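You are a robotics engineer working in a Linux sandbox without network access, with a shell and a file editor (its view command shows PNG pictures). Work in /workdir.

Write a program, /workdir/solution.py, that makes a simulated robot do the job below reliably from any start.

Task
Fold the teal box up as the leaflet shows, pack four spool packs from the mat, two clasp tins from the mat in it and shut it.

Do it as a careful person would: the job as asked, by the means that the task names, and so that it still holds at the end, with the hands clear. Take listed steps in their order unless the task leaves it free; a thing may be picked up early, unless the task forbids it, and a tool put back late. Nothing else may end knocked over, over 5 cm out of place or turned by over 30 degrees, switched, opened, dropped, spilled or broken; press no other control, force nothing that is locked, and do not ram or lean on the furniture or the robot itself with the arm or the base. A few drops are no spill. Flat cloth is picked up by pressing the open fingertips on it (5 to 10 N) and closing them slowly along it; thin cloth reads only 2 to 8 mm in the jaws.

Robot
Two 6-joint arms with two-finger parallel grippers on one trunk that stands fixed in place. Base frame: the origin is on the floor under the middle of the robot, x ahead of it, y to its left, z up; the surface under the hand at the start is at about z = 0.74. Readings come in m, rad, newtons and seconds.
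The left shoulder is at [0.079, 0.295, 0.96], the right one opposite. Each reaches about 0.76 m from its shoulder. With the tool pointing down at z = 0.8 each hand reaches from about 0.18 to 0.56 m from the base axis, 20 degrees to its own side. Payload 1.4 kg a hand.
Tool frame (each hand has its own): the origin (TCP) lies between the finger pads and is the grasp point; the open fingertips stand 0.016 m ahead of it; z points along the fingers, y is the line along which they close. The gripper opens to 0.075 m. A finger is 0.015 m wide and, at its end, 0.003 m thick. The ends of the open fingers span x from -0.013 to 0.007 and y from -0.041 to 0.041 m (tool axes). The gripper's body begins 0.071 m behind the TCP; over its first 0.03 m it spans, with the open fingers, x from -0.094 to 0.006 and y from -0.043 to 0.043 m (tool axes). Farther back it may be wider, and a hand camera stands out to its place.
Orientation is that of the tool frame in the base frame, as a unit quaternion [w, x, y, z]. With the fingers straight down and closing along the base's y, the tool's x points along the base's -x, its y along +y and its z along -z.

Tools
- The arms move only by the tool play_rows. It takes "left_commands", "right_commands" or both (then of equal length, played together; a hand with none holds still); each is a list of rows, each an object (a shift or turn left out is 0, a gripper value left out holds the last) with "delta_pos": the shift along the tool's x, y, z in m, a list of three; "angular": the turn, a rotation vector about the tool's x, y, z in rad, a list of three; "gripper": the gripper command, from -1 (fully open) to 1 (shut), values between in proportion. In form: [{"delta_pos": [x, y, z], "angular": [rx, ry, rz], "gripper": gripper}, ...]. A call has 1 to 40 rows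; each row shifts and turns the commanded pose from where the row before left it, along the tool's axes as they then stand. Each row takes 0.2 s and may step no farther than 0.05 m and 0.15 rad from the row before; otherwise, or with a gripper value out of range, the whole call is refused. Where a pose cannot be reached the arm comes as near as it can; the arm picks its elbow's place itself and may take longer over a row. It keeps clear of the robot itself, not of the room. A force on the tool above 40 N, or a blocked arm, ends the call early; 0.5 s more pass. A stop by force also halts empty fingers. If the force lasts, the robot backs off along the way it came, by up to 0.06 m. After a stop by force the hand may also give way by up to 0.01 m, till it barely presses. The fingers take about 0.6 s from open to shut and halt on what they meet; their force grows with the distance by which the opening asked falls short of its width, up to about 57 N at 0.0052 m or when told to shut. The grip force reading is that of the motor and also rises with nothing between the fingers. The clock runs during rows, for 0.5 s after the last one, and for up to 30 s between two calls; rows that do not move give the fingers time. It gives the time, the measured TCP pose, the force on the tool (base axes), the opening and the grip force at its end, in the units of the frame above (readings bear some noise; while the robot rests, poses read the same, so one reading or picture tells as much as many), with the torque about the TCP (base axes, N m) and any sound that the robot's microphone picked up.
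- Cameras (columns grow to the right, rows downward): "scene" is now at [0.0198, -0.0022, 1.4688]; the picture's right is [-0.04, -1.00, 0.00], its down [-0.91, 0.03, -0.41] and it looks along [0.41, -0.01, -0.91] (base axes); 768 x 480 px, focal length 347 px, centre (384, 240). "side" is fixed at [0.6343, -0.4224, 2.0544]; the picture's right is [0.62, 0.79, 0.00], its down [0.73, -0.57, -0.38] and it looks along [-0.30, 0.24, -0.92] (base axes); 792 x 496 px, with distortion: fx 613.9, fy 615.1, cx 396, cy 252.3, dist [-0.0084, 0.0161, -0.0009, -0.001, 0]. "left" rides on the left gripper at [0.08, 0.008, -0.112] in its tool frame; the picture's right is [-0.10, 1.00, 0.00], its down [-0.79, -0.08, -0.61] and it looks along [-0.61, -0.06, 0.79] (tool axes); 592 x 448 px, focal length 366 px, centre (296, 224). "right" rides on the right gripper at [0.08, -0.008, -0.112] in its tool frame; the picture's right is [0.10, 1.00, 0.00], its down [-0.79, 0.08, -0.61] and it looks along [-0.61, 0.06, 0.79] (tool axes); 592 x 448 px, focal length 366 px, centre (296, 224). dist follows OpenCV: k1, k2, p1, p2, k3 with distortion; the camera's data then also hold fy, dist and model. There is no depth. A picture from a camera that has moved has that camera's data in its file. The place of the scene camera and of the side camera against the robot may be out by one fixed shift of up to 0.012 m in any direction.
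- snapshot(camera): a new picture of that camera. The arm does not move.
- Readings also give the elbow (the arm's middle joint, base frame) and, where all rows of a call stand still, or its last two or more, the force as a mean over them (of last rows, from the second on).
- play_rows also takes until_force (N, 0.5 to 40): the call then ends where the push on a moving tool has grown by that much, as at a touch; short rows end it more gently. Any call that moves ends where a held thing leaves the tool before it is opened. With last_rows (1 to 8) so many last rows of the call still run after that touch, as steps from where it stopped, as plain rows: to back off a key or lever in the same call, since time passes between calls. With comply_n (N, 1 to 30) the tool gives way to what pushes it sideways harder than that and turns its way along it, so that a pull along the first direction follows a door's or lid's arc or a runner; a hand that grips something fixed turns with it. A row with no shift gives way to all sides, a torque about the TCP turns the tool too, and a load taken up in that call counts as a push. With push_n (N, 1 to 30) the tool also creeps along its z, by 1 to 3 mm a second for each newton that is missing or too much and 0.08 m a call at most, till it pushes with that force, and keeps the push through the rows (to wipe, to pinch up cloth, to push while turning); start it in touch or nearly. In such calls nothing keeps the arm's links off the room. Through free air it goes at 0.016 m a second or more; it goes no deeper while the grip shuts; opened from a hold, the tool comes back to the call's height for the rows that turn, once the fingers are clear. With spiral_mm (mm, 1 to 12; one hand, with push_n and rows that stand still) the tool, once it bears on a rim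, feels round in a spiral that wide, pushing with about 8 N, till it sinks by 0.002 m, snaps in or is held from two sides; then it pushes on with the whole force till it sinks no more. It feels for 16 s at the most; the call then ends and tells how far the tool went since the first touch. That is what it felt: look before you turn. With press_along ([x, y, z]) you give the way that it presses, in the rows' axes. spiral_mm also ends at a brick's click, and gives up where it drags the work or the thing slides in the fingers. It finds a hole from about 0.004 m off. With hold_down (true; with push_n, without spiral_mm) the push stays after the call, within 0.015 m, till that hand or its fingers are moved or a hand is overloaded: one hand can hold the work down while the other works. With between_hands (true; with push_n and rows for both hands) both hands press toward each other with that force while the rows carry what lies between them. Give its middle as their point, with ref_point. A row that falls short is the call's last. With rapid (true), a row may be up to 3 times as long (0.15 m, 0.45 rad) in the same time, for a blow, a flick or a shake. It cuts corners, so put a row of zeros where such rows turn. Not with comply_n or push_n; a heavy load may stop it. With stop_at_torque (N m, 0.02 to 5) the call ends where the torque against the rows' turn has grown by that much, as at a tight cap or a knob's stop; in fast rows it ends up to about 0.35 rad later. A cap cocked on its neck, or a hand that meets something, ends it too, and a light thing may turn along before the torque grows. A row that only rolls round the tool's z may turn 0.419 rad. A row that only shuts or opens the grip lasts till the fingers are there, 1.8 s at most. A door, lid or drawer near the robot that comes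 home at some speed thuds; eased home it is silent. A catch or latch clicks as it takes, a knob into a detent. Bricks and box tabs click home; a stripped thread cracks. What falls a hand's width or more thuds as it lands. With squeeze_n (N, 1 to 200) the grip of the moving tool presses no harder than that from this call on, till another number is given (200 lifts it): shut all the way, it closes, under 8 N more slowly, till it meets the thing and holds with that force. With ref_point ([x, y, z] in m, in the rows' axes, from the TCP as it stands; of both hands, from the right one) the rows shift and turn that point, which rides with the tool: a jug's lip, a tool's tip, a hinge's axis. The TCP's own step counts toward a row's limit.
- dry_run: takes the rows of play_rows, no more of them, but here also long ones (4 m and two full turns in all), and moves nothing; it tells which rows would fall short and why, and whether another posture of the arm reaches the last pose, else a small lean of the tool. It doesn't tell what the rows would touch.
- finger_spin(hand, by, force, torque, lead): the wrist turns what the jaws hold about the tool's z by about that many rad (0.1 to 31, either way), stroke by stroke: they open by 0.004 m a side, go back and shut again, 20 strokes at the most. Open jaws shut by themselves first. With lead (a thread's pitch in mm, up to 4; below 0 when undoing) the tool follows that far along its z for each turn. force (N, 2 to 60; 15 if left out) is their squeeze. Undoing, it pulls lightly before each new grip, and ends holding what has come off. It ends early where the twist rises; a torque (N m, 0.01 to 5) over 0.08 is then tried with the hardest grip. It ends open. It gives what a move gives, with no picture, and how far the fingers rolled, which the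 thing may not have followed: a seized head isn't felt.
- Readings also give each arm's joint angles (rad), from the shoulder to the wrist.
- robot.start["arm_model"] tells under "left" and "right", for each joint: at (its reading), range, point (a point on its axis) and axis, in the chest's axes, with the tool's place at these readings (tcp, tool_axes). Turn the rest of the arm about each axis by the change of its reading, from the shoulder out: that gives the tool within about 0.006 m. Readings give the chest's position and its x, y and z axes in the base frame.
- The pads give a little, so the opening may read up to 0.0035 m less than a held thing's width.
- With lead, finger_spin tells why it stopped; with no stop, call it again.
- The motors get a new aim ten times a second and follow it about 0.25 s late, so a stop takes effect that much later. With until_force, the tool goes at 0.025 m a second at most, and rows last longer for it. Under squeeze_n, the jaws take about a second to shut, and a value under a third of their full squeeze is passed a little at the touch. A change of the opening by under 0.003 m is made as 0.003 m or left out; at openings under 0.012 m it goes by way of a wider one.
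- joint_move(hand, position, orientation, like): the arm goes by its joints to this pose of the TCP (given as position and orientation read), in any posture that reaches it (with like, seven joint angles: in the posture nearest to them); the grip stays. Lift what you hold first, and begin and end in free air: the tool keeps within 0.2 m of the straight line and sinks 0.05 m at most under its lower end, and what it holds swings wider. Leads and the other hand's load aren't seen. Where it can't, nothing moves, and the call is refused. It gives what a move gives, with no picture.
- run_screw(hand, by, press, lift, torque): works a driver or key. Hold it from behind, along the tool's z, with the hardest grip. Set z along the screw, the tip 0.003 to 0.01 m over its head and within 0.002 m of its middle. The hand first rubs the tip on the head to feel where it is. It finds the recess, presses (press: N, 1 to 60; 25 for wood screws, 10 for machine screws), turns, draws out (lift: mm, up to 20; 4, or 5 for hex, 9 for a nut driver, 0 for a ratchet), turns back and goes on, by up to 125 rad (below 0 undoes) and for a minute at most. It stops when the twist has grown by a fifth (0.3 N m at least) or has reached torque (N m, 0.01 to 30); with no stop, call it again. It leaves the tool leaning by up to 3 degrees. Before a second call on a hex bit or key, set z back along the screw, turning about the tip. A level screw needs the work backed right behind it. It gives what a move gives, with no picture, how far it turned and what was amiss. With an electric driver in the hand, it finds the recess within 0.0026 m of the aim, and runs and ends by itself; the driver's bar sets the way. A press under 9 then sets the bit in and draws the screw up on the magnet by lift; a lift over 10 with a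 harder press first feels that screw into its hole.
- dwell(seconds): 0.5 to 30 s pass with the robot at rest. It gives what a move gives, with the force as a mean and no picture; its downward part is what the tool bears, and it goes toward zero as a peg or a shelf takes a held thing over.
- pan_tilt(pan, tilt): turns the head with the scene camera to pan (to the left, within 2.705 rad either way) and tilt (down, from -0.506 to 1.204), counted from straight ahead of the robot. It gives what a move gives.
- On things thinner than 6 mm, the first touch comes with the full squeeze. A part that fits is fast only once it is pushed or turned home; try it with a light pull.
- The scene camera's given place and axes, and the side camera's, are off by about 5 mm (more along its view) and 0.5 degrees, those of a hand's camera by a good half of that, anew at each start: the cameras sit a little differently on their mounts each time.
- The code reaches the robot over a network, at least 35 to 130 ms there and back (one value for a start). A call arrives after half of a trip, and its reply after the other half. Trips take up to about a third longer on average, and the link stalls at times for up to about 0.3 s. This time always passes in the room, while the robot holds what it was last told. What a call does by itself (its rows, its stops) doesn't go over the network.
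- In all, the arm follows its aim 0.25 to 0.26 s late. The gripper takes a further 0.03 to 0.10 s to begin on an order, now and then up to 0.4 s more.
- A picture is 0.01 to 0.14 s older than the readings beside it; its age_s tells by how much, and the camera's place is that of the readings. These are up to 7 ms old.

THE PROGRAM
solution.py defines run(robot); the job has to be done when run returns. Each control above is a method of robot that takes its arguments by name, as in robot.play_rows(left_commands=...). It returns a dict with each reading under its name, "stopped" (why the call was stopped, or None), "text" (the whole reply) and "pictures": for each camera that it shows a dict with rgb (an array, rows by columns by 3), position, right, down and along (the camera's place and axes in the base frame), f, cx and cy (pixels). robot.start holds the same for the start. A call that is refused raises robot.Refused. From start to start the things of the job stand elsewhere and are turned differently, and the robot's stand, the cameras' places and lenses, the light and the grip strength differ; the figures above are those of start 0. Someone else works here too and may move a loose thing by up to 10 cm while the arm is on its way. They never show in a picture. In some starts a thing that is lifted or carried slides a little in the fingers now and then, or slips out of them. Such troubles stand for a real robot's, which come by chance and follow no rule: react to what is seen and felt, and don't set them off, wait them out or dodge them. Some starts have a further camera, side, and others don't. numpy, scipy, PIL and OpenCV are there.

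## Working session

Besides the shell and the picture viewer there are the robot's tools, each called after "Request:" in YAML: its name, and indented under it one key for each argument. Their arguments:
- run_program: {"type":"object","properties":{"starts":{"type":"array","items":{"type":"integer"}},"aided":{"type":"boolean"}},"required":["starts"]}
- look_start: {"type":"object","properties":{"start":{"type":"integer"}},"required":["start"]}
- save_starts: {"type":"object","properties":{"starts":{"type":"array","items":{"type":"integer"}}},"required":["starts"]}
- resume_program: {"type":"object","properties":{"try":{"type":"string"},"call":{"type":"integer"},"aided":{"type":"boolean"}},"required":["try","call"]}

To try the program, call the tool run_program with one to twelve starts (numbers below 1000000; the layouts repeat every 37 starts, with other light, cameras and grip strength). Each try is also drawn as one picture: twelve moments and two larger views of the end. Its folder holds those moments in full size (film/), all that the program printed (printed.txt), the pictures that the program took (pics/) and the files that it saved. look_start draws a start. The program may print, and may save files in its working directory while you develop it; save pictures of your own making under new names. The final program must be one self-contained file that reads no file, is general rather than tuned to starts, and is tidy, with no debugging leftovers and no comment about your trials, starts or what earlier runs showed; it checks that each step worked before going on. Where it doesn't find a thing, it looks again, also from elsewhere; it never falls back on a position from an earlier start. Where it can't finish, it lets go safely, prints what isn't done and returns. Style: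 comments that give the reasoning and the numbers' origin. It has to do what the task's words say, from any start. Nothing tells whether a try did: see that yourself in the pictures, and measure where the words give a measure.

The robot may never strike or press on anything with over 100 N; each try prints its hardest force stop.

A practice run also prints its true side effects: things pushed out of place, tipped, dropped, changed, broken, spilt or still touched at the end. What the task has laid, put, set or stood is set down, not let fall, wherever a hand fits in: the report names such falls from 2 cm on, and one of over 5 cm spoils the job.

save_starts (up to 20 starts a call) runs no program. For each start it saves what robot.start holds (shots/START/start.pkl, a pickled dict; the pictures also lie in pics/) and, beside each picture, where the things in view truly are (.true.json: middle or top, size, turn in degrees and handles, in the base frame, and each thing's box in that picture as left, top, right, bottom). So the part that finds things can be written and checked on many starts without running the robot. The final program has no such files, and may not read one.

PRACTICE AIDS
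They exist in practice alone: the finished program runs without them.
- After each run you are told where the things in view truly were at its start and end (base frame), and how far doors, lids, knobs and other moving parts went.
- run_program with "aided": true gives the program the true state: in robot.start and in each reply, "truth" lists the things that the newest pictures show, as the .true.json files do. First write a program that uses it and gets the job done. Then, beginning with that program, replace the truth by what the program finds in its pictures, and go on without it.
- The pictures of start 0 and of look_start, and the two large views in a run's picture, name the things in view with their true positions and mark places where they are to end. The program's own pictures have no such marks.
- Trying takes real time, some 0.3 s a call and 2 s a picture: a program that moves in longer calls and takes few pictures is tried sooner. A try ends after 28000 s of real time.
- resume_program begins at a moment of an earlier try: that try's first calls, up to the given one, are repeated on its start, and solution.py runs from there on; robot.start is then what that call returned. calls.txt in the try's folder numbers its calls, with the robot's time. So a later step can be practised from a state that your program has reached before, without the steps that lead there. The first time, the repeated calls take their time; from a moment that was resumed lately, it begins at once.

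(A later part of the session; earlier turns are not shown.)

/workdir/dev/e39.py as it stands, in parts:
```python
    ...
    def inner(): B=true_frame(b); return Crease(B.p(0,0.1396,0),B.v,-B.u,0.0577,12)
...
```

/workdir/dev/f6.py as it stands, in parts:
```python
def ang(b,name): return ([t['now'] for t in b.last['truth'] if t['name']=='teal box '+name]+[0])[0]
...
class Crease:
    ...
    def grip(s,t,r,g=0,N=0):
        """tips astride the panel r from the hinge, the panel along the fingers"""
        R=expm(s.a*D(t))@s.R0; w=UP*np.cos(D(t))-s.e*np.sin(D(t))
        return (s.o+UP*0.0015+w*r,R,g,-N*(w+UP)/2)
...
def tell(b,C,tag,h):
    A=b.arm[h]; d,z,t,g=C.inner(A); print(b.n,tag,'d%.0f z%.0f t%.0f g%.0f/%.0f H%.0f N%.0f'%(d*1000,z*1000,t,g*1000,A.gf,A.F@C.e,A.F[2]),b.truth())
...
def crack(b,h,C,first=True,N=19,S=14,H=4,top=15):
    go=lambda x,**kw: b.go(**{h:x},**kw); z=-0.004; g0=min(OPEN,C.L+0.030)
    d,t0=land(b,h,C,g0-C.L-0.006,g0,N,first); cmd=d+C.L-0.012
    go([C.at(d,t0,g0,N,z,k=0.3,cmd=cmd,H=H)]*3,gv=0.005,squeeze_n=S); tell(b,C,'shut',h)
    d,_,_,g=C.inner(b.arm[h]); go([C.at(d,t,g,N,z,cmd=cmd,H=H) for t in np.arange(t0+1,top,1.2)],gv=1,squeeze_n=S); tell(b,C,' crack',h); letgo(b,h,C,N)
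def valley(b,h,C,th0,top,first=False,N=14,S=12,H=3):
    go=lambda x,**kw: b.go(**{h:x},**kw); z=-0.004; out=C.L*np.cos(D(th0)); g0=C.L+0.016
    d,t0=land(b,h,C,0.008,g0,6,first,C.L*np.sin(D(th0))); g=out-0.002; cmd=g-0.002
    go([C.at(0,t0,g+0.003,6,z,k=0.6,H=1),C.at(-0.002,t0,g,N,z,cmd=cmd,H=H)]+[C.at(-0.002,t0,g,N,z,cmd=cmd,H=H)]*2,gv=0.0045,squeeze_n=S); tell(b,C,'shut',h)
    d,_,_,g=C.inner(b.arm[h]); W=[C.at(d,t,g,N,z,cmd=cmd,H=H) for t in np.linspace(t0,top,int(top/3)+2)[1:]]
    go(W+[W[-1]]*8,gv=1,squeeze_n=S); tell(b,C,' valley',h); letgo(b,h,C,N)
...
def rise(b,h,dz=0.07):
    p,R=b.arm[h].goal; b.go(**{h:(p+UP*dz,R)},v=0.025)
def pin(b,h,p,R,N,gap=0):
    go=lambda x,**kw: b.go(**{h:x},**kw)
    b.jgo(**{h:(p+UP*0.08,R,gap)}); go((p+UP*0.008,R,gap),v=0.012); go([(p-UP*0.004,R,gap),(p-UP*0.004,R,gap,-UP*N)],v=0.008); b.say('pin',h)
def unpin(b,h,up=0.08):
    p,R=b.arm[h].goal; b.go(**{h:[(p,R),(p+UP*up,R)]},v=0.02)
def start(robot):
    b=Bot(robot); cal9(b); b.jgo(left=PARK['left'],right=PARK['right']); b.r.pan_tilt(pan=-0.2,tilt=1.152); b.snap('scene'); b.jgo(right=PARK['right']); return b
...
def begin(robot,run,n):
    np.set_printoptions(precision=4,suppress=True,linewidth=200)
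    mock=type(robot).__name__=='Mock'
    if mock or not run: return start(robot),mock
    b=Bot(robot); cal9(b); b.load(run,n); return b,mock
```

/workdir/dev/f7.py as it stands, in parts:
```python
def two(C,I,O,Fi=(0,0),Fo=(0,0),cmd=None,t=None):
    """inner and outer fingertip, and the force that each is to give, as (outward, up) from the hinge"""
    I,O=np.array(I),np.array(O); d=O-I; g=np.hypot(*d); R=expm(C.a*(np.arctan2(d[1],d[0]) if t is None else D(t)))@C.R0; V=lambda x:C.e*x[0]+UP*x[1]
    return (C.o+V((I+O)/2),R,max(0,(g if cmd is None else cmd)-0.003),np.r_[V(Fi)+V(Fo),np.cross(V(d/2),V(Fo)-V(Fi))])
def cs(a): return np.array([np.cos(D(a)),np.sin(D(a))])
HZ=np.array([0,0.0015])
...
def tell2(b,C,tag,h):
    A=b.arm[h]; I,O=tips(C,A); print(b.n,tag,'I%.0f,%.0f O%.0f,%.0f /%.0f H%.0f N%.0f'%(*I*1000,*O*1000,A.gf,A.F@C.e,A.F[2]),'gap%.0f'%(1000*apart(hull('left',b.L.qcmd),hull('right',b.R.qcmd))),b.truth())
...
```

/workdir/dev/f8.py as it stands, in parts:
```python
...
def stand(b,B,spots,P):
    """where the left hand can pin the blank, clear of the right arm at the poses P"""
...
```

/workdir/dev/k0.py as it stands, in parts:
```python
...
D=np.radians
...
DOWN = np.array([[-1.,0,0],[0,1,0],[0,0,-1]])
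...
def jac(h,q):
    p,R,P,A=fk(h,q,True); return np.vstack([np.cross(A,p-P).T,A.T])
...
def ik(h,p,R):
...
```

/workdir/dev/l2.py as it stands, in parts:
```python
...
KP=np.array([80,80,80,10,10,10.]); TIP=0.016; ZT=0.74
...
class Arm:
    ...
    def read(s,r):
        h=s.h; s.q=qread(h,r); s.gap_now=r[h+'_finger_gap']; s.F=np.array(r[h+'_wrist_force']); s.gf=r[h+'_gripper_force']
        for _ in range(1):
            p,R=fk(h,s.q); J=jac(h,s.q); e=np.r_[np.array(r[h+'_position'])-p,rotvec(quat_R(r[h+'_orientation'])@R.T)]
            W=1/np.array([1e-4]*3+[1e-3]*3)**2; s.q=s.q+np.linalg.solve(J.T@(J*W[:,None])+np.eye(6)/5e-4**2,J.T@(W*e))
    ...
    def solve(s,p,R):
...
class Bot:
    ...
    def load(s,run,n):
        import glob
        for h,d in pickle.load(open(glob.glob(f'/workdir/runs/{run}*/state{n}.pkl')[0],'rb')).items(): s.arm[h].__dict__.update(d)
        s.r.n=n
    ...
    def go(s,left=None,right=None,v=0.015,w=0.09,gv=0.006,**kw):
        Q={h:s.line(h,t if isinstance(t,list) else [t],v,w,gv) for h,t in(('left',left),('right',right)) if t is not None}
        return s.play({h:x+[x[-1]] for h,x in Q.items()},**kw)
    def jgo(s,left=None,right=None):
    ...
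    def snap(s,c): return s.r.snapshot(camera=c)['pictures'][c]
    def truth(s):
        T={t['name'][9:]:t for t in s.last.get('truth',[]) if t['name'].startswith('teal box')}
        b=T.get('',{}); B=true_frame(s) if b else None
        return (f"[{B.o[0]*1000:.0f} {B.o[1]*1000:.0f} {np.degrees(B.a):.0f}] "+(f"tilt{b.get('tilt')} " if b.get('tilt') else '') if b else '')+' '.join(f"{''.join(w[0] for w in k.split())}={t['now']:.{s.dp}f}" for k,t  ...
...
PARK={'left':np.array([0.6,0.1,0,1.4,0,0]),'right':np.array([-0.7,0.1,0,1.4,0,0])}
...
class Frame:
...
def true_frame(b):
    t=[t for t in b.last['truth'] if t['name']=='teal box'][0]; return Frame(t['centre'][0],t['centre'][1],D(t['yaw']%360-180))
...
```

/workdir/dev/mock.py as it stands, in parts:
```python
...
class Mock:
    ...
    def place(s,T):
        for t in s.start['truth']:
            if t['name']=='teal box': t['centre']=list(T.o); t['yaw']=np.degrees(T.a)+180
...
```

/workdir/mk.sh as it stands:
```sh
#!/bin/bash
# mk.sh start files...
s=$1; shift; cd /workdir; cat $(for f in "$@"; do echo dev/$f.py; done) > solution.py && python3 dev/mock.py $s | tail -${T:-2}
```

View /workdir/runs/086_start9/film.png

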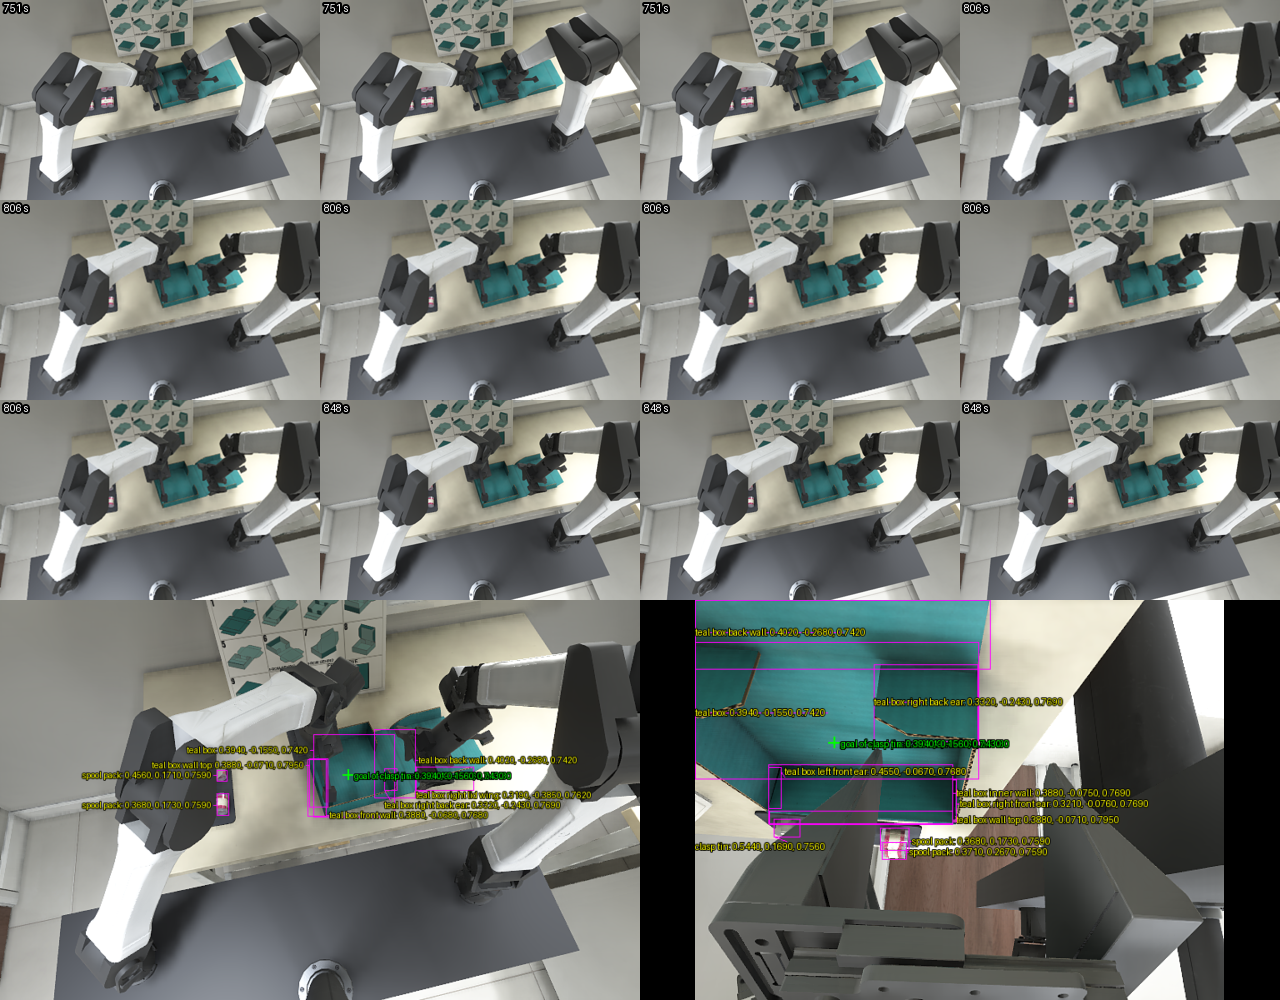

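```bash
cd /workdir; cat > dev/t20.py <<'E'
import json,glob,numpy as np
for n in range(37):
    th={}
    for f in glob.glob(f'/workdir/shots/{n}/pics/*.true.json'):
        for t in json.load(open(f))['things']: th[t['name'],tuple(t.get('centre',t.get('top',[])))]=t
    T=list(th.values()); g=lambda k:[t for t in T if t['name']==k]
    b=g('teal box'); m=[t for t in T if 'mat' in t['name']]; l=[t for t in T if 'leaf' in t['name']]
    it=np.array([t['centre'] for t in g('spool pack')+g('clasp tin')])
    f=lambda t:'(%.0f %.0f %.0f)'%(t[0]['centre'][0]*1000,t[0]['centre'][1]*1000,(t[0].get('yaw',0)+90)%180-90) if t else '-'
    print(n,'box',f(b),'mat',f(m),'leaf',f(l),'items',len(it),'x %.0f..%.0f y %.0f..%.0f'%(it[:,0].min()*1e3,it[:,0].max()*1e3,it[:,1].min()*1e3,it[:,1].max()*1e3),'side' if glob.glob(f'/workdir/shots/{n}/pics/*side.png') else '')
print(set(t['name'] for t in T)); print(g('spool pack')[0],g('clasp tin')[0],l[:1],m[:1])
E
python3 dev/t20.py
```

```text
0 box (339 -163 -22) mat (352 160 81) leaf - items 6 x 257..446 y 100..220 side
1 box (434 -230 1) mat - leaf - items 6 x 359..545 y 55..169 side
2 box (476 -126 10) mat (507 207 80) leaf - items 6 x 412..602 y 145..268 side
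3 box (349 -203 14) mat - leaf - items 6 x 368..551 y 114..222 side
4 box (399 -215 10) mat (413 157 86) leaf - items 6 x 322..503 y 105..210 side
5 box (398 -197 24) mat (385 142 77) leaf - items 6 x 289..481 y 77..207 side
6 box (430 -85 -23) mat (413 268 -82) leaf - items 6 x 319..506 y 210..327 side
7 box (479 -304 -6) mat - leaf - items 6 x 379..562 y -3..104 side
8 box (472 -91 -12) mat - leaf - items 6 x 425..606 y 180..283 side
9 box (397 -143 7) mat (457 218 89) leaf - items 6 x 368..547 y 169..267 side
10 box (405 -212 7) mat - leaf - items 6 x 316..498 y 126..232 side
11 box (385 -275 -2) mat (356 29 -85) leaf - items 6 x 264..448 y -26..84 side
12 box (422 -184 -21) mat (467 138 -80) leaf - items 6 x 372..563 y 76..200 side
13 box (489 -252 -21) mat (530 118 78) leaf - items 6 x 434..626 y 55..182 side
14 box (458 -199 -6) mat (490 147 88) leaf - items 6 x 400..580 y 96..197 side
15 box (406 -151 1) mat - leaf - items 6 x 359..541 y 151..257 side
16 box (532 -230 -25) mat (512 138 88) leaf - items 6 x 422..601 y 88..187 side
17 box (483 -115 -13) mat (526 206 -90) leaf - items 6 x 438..614 y 159..253 side
18 box (496 -102 -17) mat - leaf - items 6 x 427..621 y 146..278 side
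19 box (486 -226 -3) mat - leaf - items 6 x 426..604 y 54..151 side
20 box (482 -147 17) mat (518 211 -80) leaf - items 6 x 423..613 y 149..273 side
21 box (433 -264 -9) mat - leaf - items 6 x 299..481 y 30..136 side
22 box (485 -140 3) mat - leaf - items 6 x 432..628 y 144..288 side
23 box (429 -212 -30) mat (456 107 71) leaf - items 6 x 358..554 y 34..179 side
24 box (329 -153 15) mat (373 153 88) leaf - items 6 x 284..463 y 103..203 side
25 box (427 -149 -23) mat (399 228 -84) leaf - items 6 x 306..491 y 172..283 side
26 box (488 -292 13) mat (568 59 -82) leaf - items 6 x 475..662 y -1..118 side
27 box (532 -216 -25) mat - leaf - items 6 x 429..618 y 105..227 side
28 box (410 -137 -11) mat - leaf - items 6 x 343..523 y 151..253 side
29 box (528 -120 -12) mat - leaf - items 6 x 462..656 y 135..271 side
30 box (466 -220 10) mat - leaf - items 6 x 381..569 y 38..158 side
31 box (335 -193 -26) mat (361 152 83) leaf - items 6 x 268..454 y 95..209 side
32 box (362 -269 -1) mat (400 115 -90) leaf - items 6 x 312..488 y 67..162 side
33 box (388 -264 7) mat - leaf - items 6 x 366..552 y 62..177 side
34 box (506 -214 -20) mat - leaf - items 6 x 425..606 y 75..179 side
35 box (442 -265 -25) mat - leaf - items 6 x 335..529 y -5..132 side
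36 box (367 -198 5) mat (369 181 88) leaf - items 6 x 280..459 y 131..231 side
{'teal box front wall', 'teal box right front ear', 'clasp tin', 'teal box inner wall', 'teal box wall top', 'teal box left front ear', 'mat', 'teal box inside', 'spool pack', 'teal box right side', 'teal box right back ear', 'teal box'}
{'name': 'spool pack', 'centre': [0.368, 0.134, 0.759], 'size': [0.058, 0.044, 0.029], 'yaw': -86.0, 'tilt': 0, 'foot_top_z': [0.745, 0.774], 'box': [195, 58, 277, 130]} {'name': 'clasp tin', 'centre': [0.456, 0.131, 0.756], 'size': [0.043, 0.043, 0.023], 'yaw': -92.0, 'tilt': 0, 'foot_top_z': [0.745, 0.768], 'box': [231, 160, 276, 207]} [] [{'name': 'mat', 'centre': [0.369, 0.181, 0.742], 'size': [0.176, 0.27, 0.005], 'yaw': -92.0, 'tilt': 0, 'foot_top_z': [0.74, 0.745], 'box': [170, 0, 405, 216]}]
```

```bash
cd /workdir; cat > dev/f10.py <<'E'
def erect(b,h,C,th0,top,first=False,hold=3,keep=False):
    A=b.arm[h]; go=lambda x,**kw: b.go(**{h:x},**kw); out=C.L*np.cos(D(th0)); o=min(0.026,C.L*np.sin(D(th0))-0.001); z0=C.L*np.sin(D(th0))-0.001-o; g0=out+0.020; t=-2
    if first: b.jgo(**{h:C.at(0.008,t,g0,0,0.03+C.L*np.sin(D(th0)))})
    go(C.at(0.008,t,g0,0,z0+0.008),v=0.01,gv=0.012); e=C.inner(A)[0]-0.008; go(C.at(0.008-e,t,g0,3*(z0==0),z0-0.003),v=0.008)
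    W=[]
    for g in np.r_[np.arange(g0-0.004,0.004,-0.0035),0.003]:
        th=max(D(th0),np.arctan2(o,g-0.003)); x=min(C.L*np.cos(th)+0.0015,(out+g)/2+0.002) if th>D(th0) else (out+g)/2+0.001
        W.append(C.at(g-x,t,g,4,C.L*np.sin(th)-o-0.007,k=0))
    go(W,gv=1,squeeze_n=200); tell(b,C,' erect',h)
    r=C.L-o-0.003; W=[C.grip(t,r,0,4) for t in np.linspace(0,top,int(top/5)+2)]
    go(W+[W[-1]]*int(hold/0.2),w=0.11); tell(b,C,' top',h)
    if keep: return r
    go([C.grip(top*0.4,r+0.002),C.grip(0,r+0.004,0.04),C.grip(0,C.L+0.025,0.04)],w=0.12,gv=0.012,v=0.02); tell(b,C,'   off',h)
def chain(bw,l): return HZ+0.0535*cs(bw)+0.163*cs(bw+l)
def lidup(b,B,u=-0.02):
    h='right'; C=Crease(B.p(u,-0.303,0),-B.v,-B.u,0.0443,0); go=lambda x,**kw: b.go(right=x,**kw)
    crack(b,h,C); fl=lambda: ang(b,'lid flap') or 20
    for k in range(3):
        B=true_frame(b); C=Crease(B.p(u,-0.303,0),-B.v,-B.u,0.0443,0); a=ang(b,'lid flap'); valley(b,h,C,a or 8,40)
        if fl()>=18: break
    B=true_frame(b); C=Crease(B.p(u,-0.303,0),-B.v,-B.u,0.0443,0); r=erect(b,h,C,fl(),22,keep=True)
    B=true_frame(b); K=Crease(B.p(u,-0.0865,0),-B.v,-B.u,0.0443,0)
    def at(bw,t,r,g=0.003,k=1):
        m=chain(bw,bw*0.1)+r*cs(90+t); return two(K,m-cs(t)*g/2,m+cs(t)*g/2,*[k*0.7*cs(bw+90)]*2)
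    W=[at(x,np.interp(x,(0,35,88),(10,10,60)),r) for x in np.linspace(0,88,23)]
    p,R=stand(b,B,[(u,v) for u in(-0.04,0,0.04) for v in(0,0.02)],W[::4]+W[-1:]); b.jgo(left=(p+UP*0.09,R,0)); pin(b,'left',p,R,11)
    for k in(0,8,16):
        go(W[k:k+8]); tell2(b,K,'lift',h)
    go([W[-1]]*15); tell2(b,K,'held',h)
    go([at(75,45,r),at(62,30,r,k=0.3),at(52,25,r,k=0),at(52,25,r,0.04,0),at(52,25,0.075,0.04,0)],gv=0.012); tell2(b,K,'off',h)
    unpin(b,'left'); b.jgo(left=PARK['left'],right=PARK['right']); b.snap('scene'); b.jgo(right=PARK['right']); print(b.n,b.truth())
E
cat > dev/e43.py <<'E'
def run(robot):
    b,mock=begin(robot,'086',304)
    if mock: b.r.r.place(Frame(0.394,-0.155,D(4)))
    rise(b,'right',0.02); b.jgo(left=PARK['left'])
    lidup(b,true_frame(b))
E
T=20 ./mk.sh 9 k0 l2 f6 f7 f8 f9 f10 e43; tail -5 runs/086_start9/calls.txt; ls runs/086_start9/state*.pkl | tail -3
```

```text
10 shut d14 z-2 t-2 g56/0 H0 N0 [394 -155 4] 
11  crack d15 z-0 t14 g56/0 H0 N0 [394 -155 4] 
12    off d22 z13 t-0 g78/0 H0 N0 [394 -155 4] 
15 shut d-4 z-1 t-3 g40/0 H0 N0 [394 -155 4] 
16  valley d-3 z0 t40 g40/0 H0 N0 [394 -155 4] 
17    off d7 z13 t-0 g78/0 H0 N0 [394 -155 4] 
20  erect d3 z26 t-2 g3/0 H0 N0 [394 -155 4] 
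21  top d12 z26 t22 g3/0 H0 N0 [394 -155 4] 
303 782.7 s play_rows
304 785.9 s play_rows
305 806.5 s dwell
306 827.0 s dwell
307 847.7 s dwell
runs/086_start9/state302.pkl
runs/086_start9/state303.pkl
runs/086_start9/state304.pklTraceback (most recent call last):
  File "/workdir/dev/mock.py", line 29, in <module>
    m=Mock(int(sys.argv[1])); G={}; exec(compile(open('/workdir/solution.py').read().replace('+s.bias+push','+s.bias').replace('FRIC=np.array(','FRIC=0*np.array('),'solution.py','exec'),G); G['run'](m); print('calls',m.n)
                                                                                                                                                                                              ~~~~~~~~^^^
  File "solution.py", line 518, in run
    lidup(b,true_frame(b))
    ~~~~~^^^^^^^^^^^^^^^^^
  File "solution.py", line 508, in lidup
    p,R=stand(b,B,[(u,v) for u in(-0.04,0,0.04) for v in(0,0.02)],W[::4]+W[-1:]); b.jgo(left=(p+UP*0.09,R,0)); pin(b,'left',p,R,11)
        ~~~~~^^^^^^^^^^^^^^^^^^^^^^^^^^^^^^^^^^^^^^^^^^^^^^^^^^^^^^^^^^^^^^^^^^^
  File "solution.py", line 349, in stand
    H=[hull('right',b.R.solve(*p[:2])) for p in P]; best=None
       ~~~~^^^^^^^^^^^^^^^^^^^^^^^^^^^
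  File "solution.py", line 175, in hull
    p,R,J,A=fk(h,q,True); T=lambda *v:p+R@v
            ~~^^^^^^^^^^
  File "solution.py", line 15, in fk
    R1=Rz(q[0]); p2=BASE[h]+R1@[0.02,0,0]; R2=R1@Ry(q[1]); p3=p2+R2@[0,0,0.264]
          ~^^^
TypeError: 'NoneType' object is not subscriptable
```

```bash
cd /workdir; cat dev/k0.py dev/l2.py dev/f6.py dev/f7.py dev/f10.py > /tmp/a.py; cat >> /tmp/a.py <<'E'
np.set_printoptions(precision=2,suppress=True,linewidth=200)
S=pickle.load(open('/workdir/shots/9/start.pkl','rb')); A=Arm('right',S)
for B in Frame(0.394,-0.155,D(4)),Frame(0.394,-0.28,D(4)):
 for lean in (0,20):
  K=Crease(B.p(-0.02,-0.0865,0),-B.v,-B.u,0.0443,lean)
  def at(bw,t,r,g=0.003,k=1):
        m=chain(bw,bw*0.1)+r*cs(90+t); return two(K,m-cs(t)*g/2,m+cs(t)*g/2,*[k*0.7*cs(bw+90)]*2)
  for bw in (0,30,50,70,88): print(lean,bw,[t for t in range(-60,90,10) if A.solve(*at(bw,t,0.02)[:2]) is not None], ik('right',*at(bw,40,0.02)[:2]))
E
python3 /tmp/a.py
```

```text
0 0 [-30, -20, -10, 0, 10, 20, 30, 40, 50, 60, 70, 80] [-0.1   0.76  0.36  0.31 -0.69 -0.22]
0 30 [-30, -20, -10, 0, 10, 20, 30, 40, 50, 60, 70, 80] [-0.01  0.48  0.26  0.77 -0.7  -0.1 ]
0 50 [-20, -10, 0, 10, 20, 30, 40, 50, 60, 70] [ 0.14  0.43  0.08  1.12 -0.7   0.09]
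0 70 [-20, -10, 0, 10, 20, 30, 40] [ 0.33  0.5  -0.15  1.44 -0.67  0.34]
0 88 [-50, -40, -30, -20, -10, 0, 10] [ 0.51  0.64 -0.39  1.66 -0.62  0.55]
20 0 [-50, -40, -30, -20, -10, 0, 10, 20, 30, 40, 50, 60, 70, 80] [-0.12  0.59  0.78 -0.36 -0.56 -0.48]
20 30 [-50, -40, -30, -20, -10, 0, 10, 20, 30, 40, 50, 60, 70, 80] [-0.01  0.19  0.68  0.2  -0.61 -0.37]
20 50 [-50, -40, -30, -20, -10, 0, 10, 20, 30, 40, 50, 60, 70, 80] [ 0.17  0.1   0.51  0.59 -0.69 -0.17]
20 70 [-60, -50, -40, -30, -20, -10, 0, 10, 20, 30, 40, 50, 60, 70] [ 0.39  0.17  0.27  0.95 -0.75  0.12]
20 88 [-60, -50, -40, -30, -20, -10, 0, 10, 20, 30, 40, 50] [ 0.59  0.32  0.05  1.2  -0.77  0.39]
0 0 [-10, 0, 10, 20, 30, 40, 50, 60, 70, 80] [-0.41  0.81  0.28  0.11 -0.61 -0.6 ]
0 30 [-10, 0, 10, 20, 30, 40, 50, 60, 70, 80] [-0.33  0.5   0.25  0.51 -0.63 -0.51]
0 50 [0, 10, 20, 30, 40, 50, 60, 70, 80] [-0.2   0.37  0.18  0.81 -0.67 -0.34]
0 70 [0, 10, 20, 30, 40, 50, 60, 70] [ 0.    0.33  0.07  1.1  -0.7  -0.09]
0 88 [-10, 0, 10, 20, 30, 40, 50] [ 0.2   0.39 -0.02  1.32 -0.69  0.17]
20 0 [-30, -20, -10, 0, 10, 20, 30, 40, 50, 60, 70] [-0.48  0.67  0.65 -0.45 -0.34 -0.8 ]
20 30 [-30, -20, -10, 0, 10, 20, 30, 40, 50, 60, 70, 80] [-0.39  0.26  0.63  0.   -0.4  -0.73]
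20 50 [-30, -20, -10, 0, 10, 20, 30, 40, 50, 60, 70, 80] [-0.24  0.07  0.57  0.31 -0.49 -0.59]
20 70 [-30, -20, -10, 0, 10, 20, 30, 40, 50, 60, 70, 80] [-0.    0.    0.49  0.59 -0.62 -0.36]
20 88 [-50, -40, -30, -20, -10, 0, 10, 20, 30, 40, 50, 60, 70, 80] [ 0.24  0.05  0.39  0.81 -0.71 -0.08]
```

```bash
cd /workdir; sed -i 's/,0.0443,0)/,0.0443,18)/g; s/(10,10,60)/(10,10,46)/' dev/f10.py; T=9 ./mk.sh 9 k0 l2 f6 f7 f8 f9 f10 e43
```

```text
10 shut d14 z-1 t-2 g55/0 H0 N0 [394 -155 4] 
11  crack d15 z-0 t14 g55/0 H0 N0 [394 -155 4] 
12    off d22 z13 t-0 g78/0 H0 N0 [394 -155 4] 
15 shut d-4 z-1 t-3 g40/0 H0 N0 [394 -155 4] 
16  valley d-3 z0 t40 g40/0 H0 N0 [394 -155 4] 
17    off d7 z13 t-0 g78/0 H0 N0 [394 -155 4] 
20  erect d2 z26 t-2 g3/0 H0 N0 [394 -155 4] 
21  top d12 z26 t22 g3/0 H0 N0 [394 -155 4] Traceback (most recent call last):
  File "/workdir/dev/mock.py", line 29, in <module>
    m=Mock(int(sys.argv[1])); G={}; exec(compile(open('/workdir/solution.py').read().replace('+s.bias+push','+s.bias').replace('FRIC=np.array(','FRIC=0*np.array('),'solution.py','exec'),G); G['run'](m); print('calls',m.n)
                                                                                                                                                                                              ~~~~~~~~^^^
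  File "solution.py", line 518, in run
    lidup(b,true_frame(b))
    ~~~~~^^^^^^^^^^^^^^^^^
  File "solution.py", line 508, in lidup
    p,R=stand(b,B,[(u,v) for u in(-0.04,0,0.04) for v in(0,0.02)],W[::4]+W[-1:]); b.jgo(left=(p+UP*0.09,R,0)); pin(b,'left',p,R,11)
        ~~~~~^^^^^^^^^^^^^^^^^^^^^^^^^^^^^^^^^^^^^^^^^^^^^^^^^^^^^^^^^^^^^^^^^^^
  File "solution.py", line 349, in stand
    H=[hull('right',b.R.solve(*p[:2])) for p in P]; best=None
       ~~~~^^^^^^^^^^^^^^^^^^^^^^^^^^^
  File "solution.py", line 175, in hull
    p,R,J,A=fk(h,q,True); T=lambda *v:p+R@v
            ~~^^^^^^^^^^
  File "solution.py", line 15, in fk
    R1=Rz(q[0]); p2=BASE[h]+R1@[0.02,0,0]; R2=R1@Ry(q[1]); p3=p2+R2@[0,0,0.264]
          ~^^^
TypeError: 'NoneType' object is not subscriptable
```

```bash
cd /workdir; sed -i 's/,0.0443,18)/,0.0443,22)/g; s/(10,10,46)/(10,10,38)/' dev/f10.py; T=9 ./mk.sh 9 k0 l2 f6 f7 f8 f9 f10 e43 2>&1 | tail -9
```

```text
stand 0.059000000000000004 (-0.04, 0.02, 30, 0)
25 pin e [-1 -1  0] g0.0/0 F [0 1 0] [394 -155 4] 
26 lift I180,137 O183,137 /0 H0 N0 gap173 [394 -155 4] 
27 lift I80,221 O83,222 /0 H0 N0 gap107 [394 -155 4] 
28 lift I-36,237 O-34,239 /0 H0 N0 gap34 [394 -155 4] 
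29 held I-36,237 O-34,239 /0 H0 N0 gap34 [394 -155 4] 
30 off I71,240 O107,257 /0 H0 N0 gap129 [394 -155 4] 
34 [394 -155 4] 
calls 31
```

Request:
resume_program:
  try: "086_start9"
  call: 304
  aided: true

```text
start 9: the program crashed; ended at 826 s after 15 calls; force stops 1, the hardest at 40 N; side effects: order box lid is still touched; picture: runs/087_start9/film.png
truly, at the start (base frame, m): teal box middle [0.397, -0.143, 0.741], turned -173.0 degrees; spool pack middle [0.456, 0.171, 0.759], turned -85.0 degrees; teal box inside top [0.397, -0.145, 0.743], turned -173.0 degrees; spool pack middle [0.368, 0.173, 0.759], turned -96.0 degrees; spool pack middle [0.371, 0.267, 0.759], turned -87.0 degrees; spool pack middle [0.459, 0.265, 0.759], turned -93.0 degrees; clasp tin middle [0.544, 0.169, 0.756], turned -91.0 degrees; clasp tin middle [0.547, 0.263, 0.756], turned -91.0 degrees; teal box right front ear middle [0.262, -0.046, 0.741], turned to -0.0 degrees (shut 90.0, open 0.0); teal box wall top middle [0.38, -0.001, 0.741], turned to -0.0 degrees (shut 90.0, open 0.0); teal box front wall middle [0.384, -0.03, 0.741], turned to -0.0 degrees (shut 90.0, open 0.0); teal box inner wall middle [0.377, 0.028, 0.741], turned to -0.0 degrees (shut 90.0, open 0.0); teal box right side middle [0.275, -0.157, 0.741], turned to 0.0 degrees (shut 90.0, open 0.0); mat middle [0.457, 0.218, 0.742], turned -91.0 degrees; teal box right back ear middle [0.288, -0.269, 0.741], turned to 0.0 degrees (shut 90.0, open 0.0); teal box left front ear middle [0.506, -0.017, 0.741], turned to -0.0 degrees (shut 90.0, open 0.0)
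truly, at the end (base frame, m): teal box middle [0.394, -0.16, 0.742], turned -176.0 degrees; spool pack middle [0.456, 0.171, 0.759], turned -85.0 degrees; teal box inside top [0.394, -0.162, 0.743], turned -176.0 degrees; spool pack middle [0.368, 0.173, 0.759], turned -96.0 degrees; spool pack middle [0.371, 0.267, 0.759], turned -87.0 degrees; spool pack middle [0.459, 0.265, 0.759], turned -93.0 degrees; clasp tin middle [0.544, 0.169, 0.756], turned -91.0 degrees; clasp tin middle [0.547, 0.263, 0.756], turned -91.0 degrees; teal box lid flap middle [0.418, -0.483, 0.749], turned to 18.7 degrees (shut 90.0, open 0.0); teal box lid middle [0.411, -0.381, 0.741], turned to -0.0 degrees (shut 90.0, open 0.0); teal box right lid wing middle [0.32, -0.391, 0.762], turned to 92.0 degrees (shut 90.0, open 0.0); teal box left lid wing middle [0.504, -0.378, 0.762], turned to 87.3 degrees (shut 90.0, open 0.0); teal box back wall middle [0.403, -0.273, 0.742], turned to -0.0 degrees (shut 90.0, open 0.0); teal box right back ear middle [0.333, -0.249, 0.769], turned to 88.4 degrees (shut 90.0, open 0.0); teal box left back ear middle [0.468, -0.239, 0.768], turned to 87.9 degrees (shut 90.0, open 0.0); teal box right side middle [0.298, -0.168, 0.768], turned to 88.9 degrees (shut 90.0, open 0.0)
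truly, parts that move: teal box right front ear turns from 90 (shut) to 0 (open) degrees: -0 at the start, -0 to 90 on the way, 89.6 at the end; teal box wall top turns from 90 (shut) to 0 (open) degrees: -0 at the start, -0 to 97.9 on the way, 81.8 at the end; teal box front wall turns from 90 (shut) to 0 (open) degrees: -0 at the start, -0 to 90.4 on the way, 89.5 at the end; teal box inner wall turns from 90 (shut) to 0 (open) degrees: -0 at the start, -0 to 106.8 on the way, 97.4 at the end; teal box right side turns from 90 (shut) to 0 (open) degrees: 0 at the start, 0 to 90 on the way, 88.9 at the end; teal box right back ear turns from 90 (shut) to 0 (open) degrees: 0 at the start, 0 to 89.3 on the way, 88.4 at the end; teal box left front ear turns from 90 (shut) to 0 (open) degrees: -0 at the start, -0 to 90 on the way, 89.6 at the end; teal box back wall turns from 90 (shut) to 0 (open) degrees: 0.2 at the start, -0.1 to 0.2 on the way, -0 at the end
310 shut d21 z4 t-3 g66/10 H1 N25 [394 -157 4] lbe=88 llw=87 rbe=88 rlw=92 rs=89
311  crack d19 z5 t14 g57/0 H4 N16 [394 -157 4] lbe=88 llw=87 lf=3 rbe=88 rlw=92 rs=89
312    off d23 z15 t0 g78/0 H-3 N2 [394 -157 4] lbe=88 llw=87 lf=3 rbe=88 rlw=92 rs=89
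315 shut d-5 z6 t-4 g43/10 H-1 N20 [394 -160 4] lbe=88 llw=87 lf=4 rbe=88 rlw=92 rs=89
316  valley d-2 z6 t41 g43/15 H-1 N23 [394 -160 4] lbe=88 llw=87 lf=48 rbe=88 rlw=92 rs=89
317    off d4 z14 t0 g78/0 H-4 N1 [394 -160 4] lbe=88 llw=87 lf=19 rbe=88 rlw=92 rs=89
   ! 319 stopped in row 3 (right hand): the force on the tool passed its limit at 40 N (t [('stopped in row 3', 'the force on the tool passed its limit at 40 N (the readings are from after the stop); the commanded pose is now the measured one')]
Traceback (most recent call last):
  File "solution.py", line 518, in run
    lidup(b,true_frame(b))
    ~~~~~^^^^^^^^^^^^^^^^^
  File "solution.py", line 503, in lidup
    B=true_frame(b); C=Crease(B.p(u,-0.303,0),-B.v,-B.u,0.0443,22); r=erect(b,h,C,fl(),22,keep=True)
                                                                      ~~~~~^^^^^^^^^^^^^^^^^^^^^^^^^
  File "solution.py", line 486, in erect
    go(C.at(0.008,t,g0,0,z0+0.008),v=0.01,gv=0.012); e=C.inner(A)[0]-0.008; go(C.at(0.008-e,t,g0,3*(z0==0),z0-0.003),v=0.008)
                                                                            ~~^^^^^^^^^^^^^^^^^^^^^^^^^^^^^^^^^^^^^^^^^^^^^^^
  File "solution.py", line 484, in <lambda>
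    A=b.arm[h]; go=lambda x,**kw: b.go(**{h:x},**kw); out=C.L*np.cos(D(th0)); o=min(0.026,C.L*np.sin(D(th0))-0.001); z0=C.L*np.sin(D(th0))-0.001-o; g0=out+0.020; t=-2
                                  ~~~~^^^^^^^^^^^^^^
  File "solution.py", line 135, in go
    return s.play({h:x+[x[-1]] for h,x in Q.items()},**kw)
           ~~~~~~^^^^^^^^^^^^^^^^^^^^^^^^^^^^^^^^^^^^^^^^^
  File "solution.py", line 119, in play
    raise RuntimeError('stopped')
RuntimeError: stopped
```

```bash
cd /workdir; ls runs/087_start9/ runs/087_start9/film | tr '\n' ' '; tail -4 runs/087_start9/calls.txt; cat dev/k0.py dev/l2.py > /tmp/a.py; cat >> /tmp/a.py <<'E'
np.set_printoptions(precision=3,suppress=True,linewidth=200)
for n in (313,314,316,317,318):
    d=pickle.load(open(f'/workdir/runs/087_start9/state{n}.pkl','rb'))['right']
    J=jac('right',d['q']); print(n,d['q'],d['qcmd']-d['q'],d['F'],(np.linalg.inv(J.T)@(KP*(d['qcmd']-d['q'])))[:3],np.linalg.svd(J)[1][-1])
E
python3 /tmp/a.py
```

```text
runs/087_start9/: calls.txt film film.png printed.txt solution.py state305.pkl state306.pkl state307.pkl state308.pkl state309.pkl state310.pkl state311.pkl state312.pkl state313.pkl state314.pkl state315.pkl state316.pkl state317.pkl state318.pkl  runs/087_start9/film: 00_751s.png 01_751s.png 02_751s.png 03_793s.png 04_793s.png 05_793s.png 06_793s.png 07_793s.png 08_793s.png 09_826s.png 10_826s.png 11_826s.png 316 820.7 s play_rows
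317 823.3 s play_rows
318 824.5 s play_rows
319 825.7 s play_rows
313 [-0.539  0.643  0.327  0.422  0.25  -0.508] [-0.005  0.025 -0.02   0.013  0.02  -0.01 ] [-7.3  5.1  2.3] [11.329 -9.367 -3.566] 0.1467745342406056
314 [-0.538  0.658  0.332  0.407  0.254 -0.506] [ 0.     0.067  0.043 -0.038 -0.008 -0.007] [ 0.1  0.6 17.3] [ -3.347   2.603 -16.923] 0.14703164288734252
316 [-0.183  0.597  0.733 -0.272 -0.52  -0.518] [0.003 0.096 0.045 0.125 0.14  0.02 ] [-1.7  0.7 22.6] [  2.067  -0.39  -24.359] 0.15011280200613153
317 [-0.542  0.628  0.334  0.396  0.206 -0.518] [-0.002  0.027 -0.02   0.019  0.025 -0.012] [-5.8  4.1  1.4] [11.791 -8.781 -3.625] 0.1476047596679086
318 [-0.542  0.642  0.323  0.419  0.239 -0.508] [-0.004  0.025 -0.017  0.011  0.019  0.014] [-5.6  5.3  2.1] [10.352 -7.722 -3.762] 0.14663207108118764
```

View /workdir/runs/087_start9/film.png

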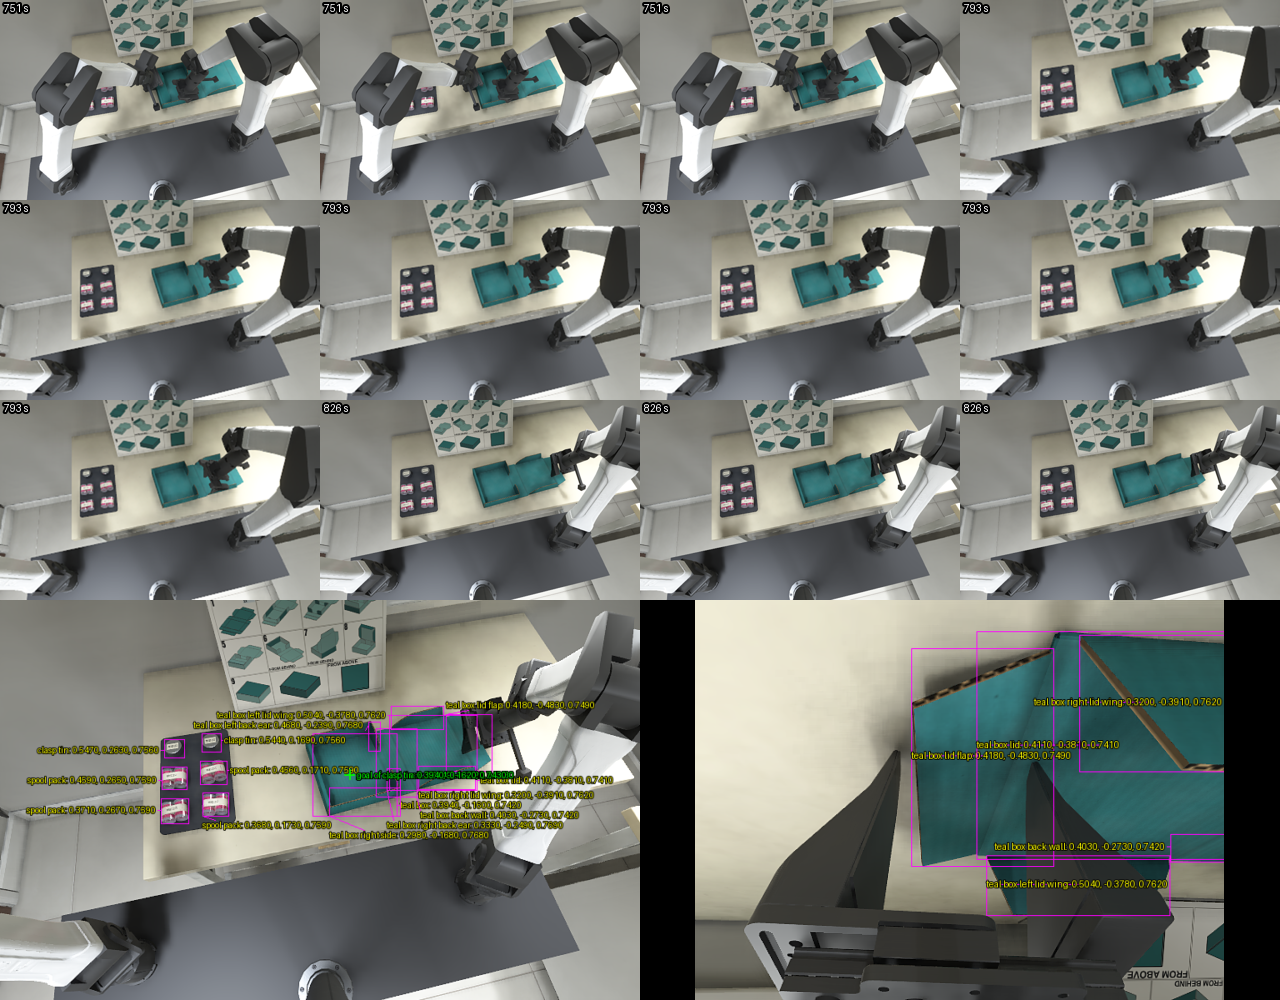

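```bash
cd /workdir; python3 - <<'E'
s=open('dev/f10.py').read()
s=s.replace("3*(z0==0),z0-0.003),v=0.008)","3*(z0==0),z0-0.001),v=0.003)")
s=s.replace("def lidup(b,B,u=-0.02):","def lidup(b,B,u=-0.02,skip=0):").replace("    crack(b,h,C); fl=","    fl=").replace("for k in range(3):","for k in range(0 if skip else 3):")
open('dev/f10.py','w').write(s)
E
cat > dev/e43.py <<'E'
def run(robot):
    b,mock=begin(robot,'087',317)
    if mock: b.r.r.place(Frame(0.394,-0.155,D(4))); b.jgo(right=([0.4,-0.45,0.8],DOWN))
    lidup(b,true_frame(b),skip=1)
E
T=3 ./mk.sh 9 k0 l2 f6 f7 f8 f9 f10 e43
```

```text
18 off I71,240 O107,257 /0 H0 N0 gap129 [394 -155 4] 
22 [394 -155 4] 
calls 19
```

Request:
resume_program:
  try: "087_start9"
  call: 317
  aided: true

```text
start 9: the program ran to its end; ended at 879 s after 17 calls; force stops 0; side effects: none; picture: runs/088_start9/film.png
truly, at the start (base frame, m): teal box middle [0.397, -0.143, 0.741], turned -173.0 degrees; spool pack middle [0.456, 0.171, 0.759], turned -85.0 degrees; teal box inside top [0.397, -0.145, 0.743], turned -173.0 degrees; spool pack middle [0.368, 0.173, 0.759], turned -96.0 degrees; spool pack middle [0.371, 0.267, 0.759], turned -87.0 degrees; spool pack middle [0.459, 0.265, 0.759], turned -93.0 degrees; clasp tin middle [0.544, 0.169, 0.756], turned -91.0 degrees; clasp tin middle [0.547, 0.263, 0.756], turned -91.0 degrees; teal box right front ear middle [0.262, -0.046, 0.741], turned to -0.0 degrees (shut 90.0, open 0.0); teal box wall top middle [0.38, -0.001, 0.741], turned to -0.0 degrees (shut 90.0, open 0.0); teal box front wall middle [0.384, -0.03, 0.741], turned to -0.0 degrees (shut 90.0, open 0.0); teal box inner wall middle [0.377, 0.028, 0.741], turned to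 -0.0 degrees (shut 90.0, open 0.0); teal box right side middle [0.275, -0.157, 0.741], turned to 0.0 degrees (shut 90.0, open 0.0); mat middle [0.457, 0.218, 0.742], turned -91.0 degrees; teal box right back ear middle [0.288, -0.269, 0.741], turned to 0.0 degrees (shut 90.0, open 0.0); teal box left front ear middle [0.506, -0.017, 0.741], turned to -0.0 degrees (shut 90.0, open 0.0)
truly, at the end (base frame, m): teal box middle [0.399, -0.16, 0.741], turned -175.0 degrees; spool pack middle [0.456, 0.171, 0.759], turned -85.0 degrees; teal box inside top [0.399, -0.162, 0.743], turned -175.0 degrees; spool pack middle [0.368, 0.173, 0.759], turned -96.0 degrees; spool pack middle [0.371, 0.267, 0.759], turned -87.0 degrees; spool pack middle [0.459, 0.265, 0.759], turned -93.0 degrees; clasp tin middle [0.544, 0.169, 0.756], turned -91.0 degrees; clasp tin middle [0.547, 0.263, 0.756], turned -91.0 degrees; teal box lid flap middle [0.422, -0.421, 0.888], turned to 60.6 degrees (shut 90.0, open 0.0); teal box right lid wing middle [0.325, -0.356, 0.838], turned to 92.0 degrees (shut 90.0, open 0.0); teal box lid middle [0.416, -0.356, 0.819], turned to -0.4 degrees (shut 90.0, open 0.0); teal box left lid wing middle [0.508, -0.339, 0.838], turned to 87.2 degrees (shut 90.0, open 0.0); teal box right back ear middle [0.339, -0.249, 0.769], turned to 89.5 degrees (shut 90.0, open 0.0); teal box back wall middle [0.408, -0.268, 0.757], turned to 35.3 degrees (shut 90.0, open 0.0); mat middle [0.457, 0.218, 0.742], turned -91.0 degrees; teal box right side middle [0.302, -0.169, 0.768], turned to 88.8 degrees (shut 90.0, open 0.0)
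truly, parts that move: teal box right front ear turns from 90 (shut) to 0 (open) degrees: -0 at the start, -0 to 89.6 on the way, 89.6 at the end; teal box wall top turns from 90 (shut) to 0 (open) degrees: -0 at the start, -0 to 81.8 on the way, 81.8 at the end; teal box front wall turns from 90 (shut) to 0 (open) degrees: -0 at the start, -0 to 89.5 on the way, 89.5 at the end; teal box inner wall turns from 90 (shut) to 0 (open) degrees: -0 at the start, -0 to 97.4 on the way, 97.3 at the end; teal box right side turns from 90 (shut) to 0 (open) degrees: 0 at the start, 0 to 88.9 on the way, 88.8 at the end; teal box right back ear turns from 90 (shut) to 0 (open) degrees: 0 at the start, 0 to 89.5 on the way, 89.5 at the end; teal box left front ear turns from 90 (shut) to 0 (open) degrees: -0 at the start, -0 to 89.6 on the way, 89.6 at the end; teal box right lid wing turns from 90 (shut) to 0 (open) degrees: 92 at the start, 92 to 92 on the way, 92 at the end
320  erect d-4 z32 t0 g8/7 H6 N4 [395 -162 5] lbe=88 llw=87 lf=79 rbe=88 rlw=92 rs=89
321  top d14 z28 t21 g5/52 H1 N2 [396 -159 4] lbe=88 llw=87 lf=111 rbe=88 rlw=92 rs=89
stand 0.059000000000000004 (-0.04, 0.02, 30, 0)
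325 pin e [-4 -1  7] g0.0/41 F [-2  4 18] [396 -159 4] fw=90 iw=97 lf=112 rfe=90 rlw=92 rs=89 wt=82
326 lift I179,136 O184,137 /53 H1 N-5 gap226 [398 -160 5] fw=90 iw=97 l=12 lf=67 rfe=90 rlw=92 rs=89 wt=82
327 lift I78,222 O83,224 /53 H3 N-4 gap167 [398 -160 5] fw=90 iw=97 l=12 lf=46 rbe=88 rfe=90 rs=89 wt=82
328 lift I-38,237 O-34,241 /53 H7 N-4 gap89 [398 -160 5] fw=90 iw=97 l=10 lf=31 rbe=90 rfe=90 rs=89 wt=82
329 held I-38,237 O-35,241 /53 H7 N-3 gap89 [398 -160 5] bw=89 fw=90 iw=97 lf=31 rbe=90 rfe=90 rs=89 wt=82
330 off I71,240 O107,257 /0 H2 N-4 gap193 [398 -160 5] bw=35 fw=90 iw=97 lfe=90 rbe=90 rfe=90 rs=89 wt=82
334 [399 -160 5] bw=35 llw=87 lf=61 rbe=90 rlw=92 rs=89
```

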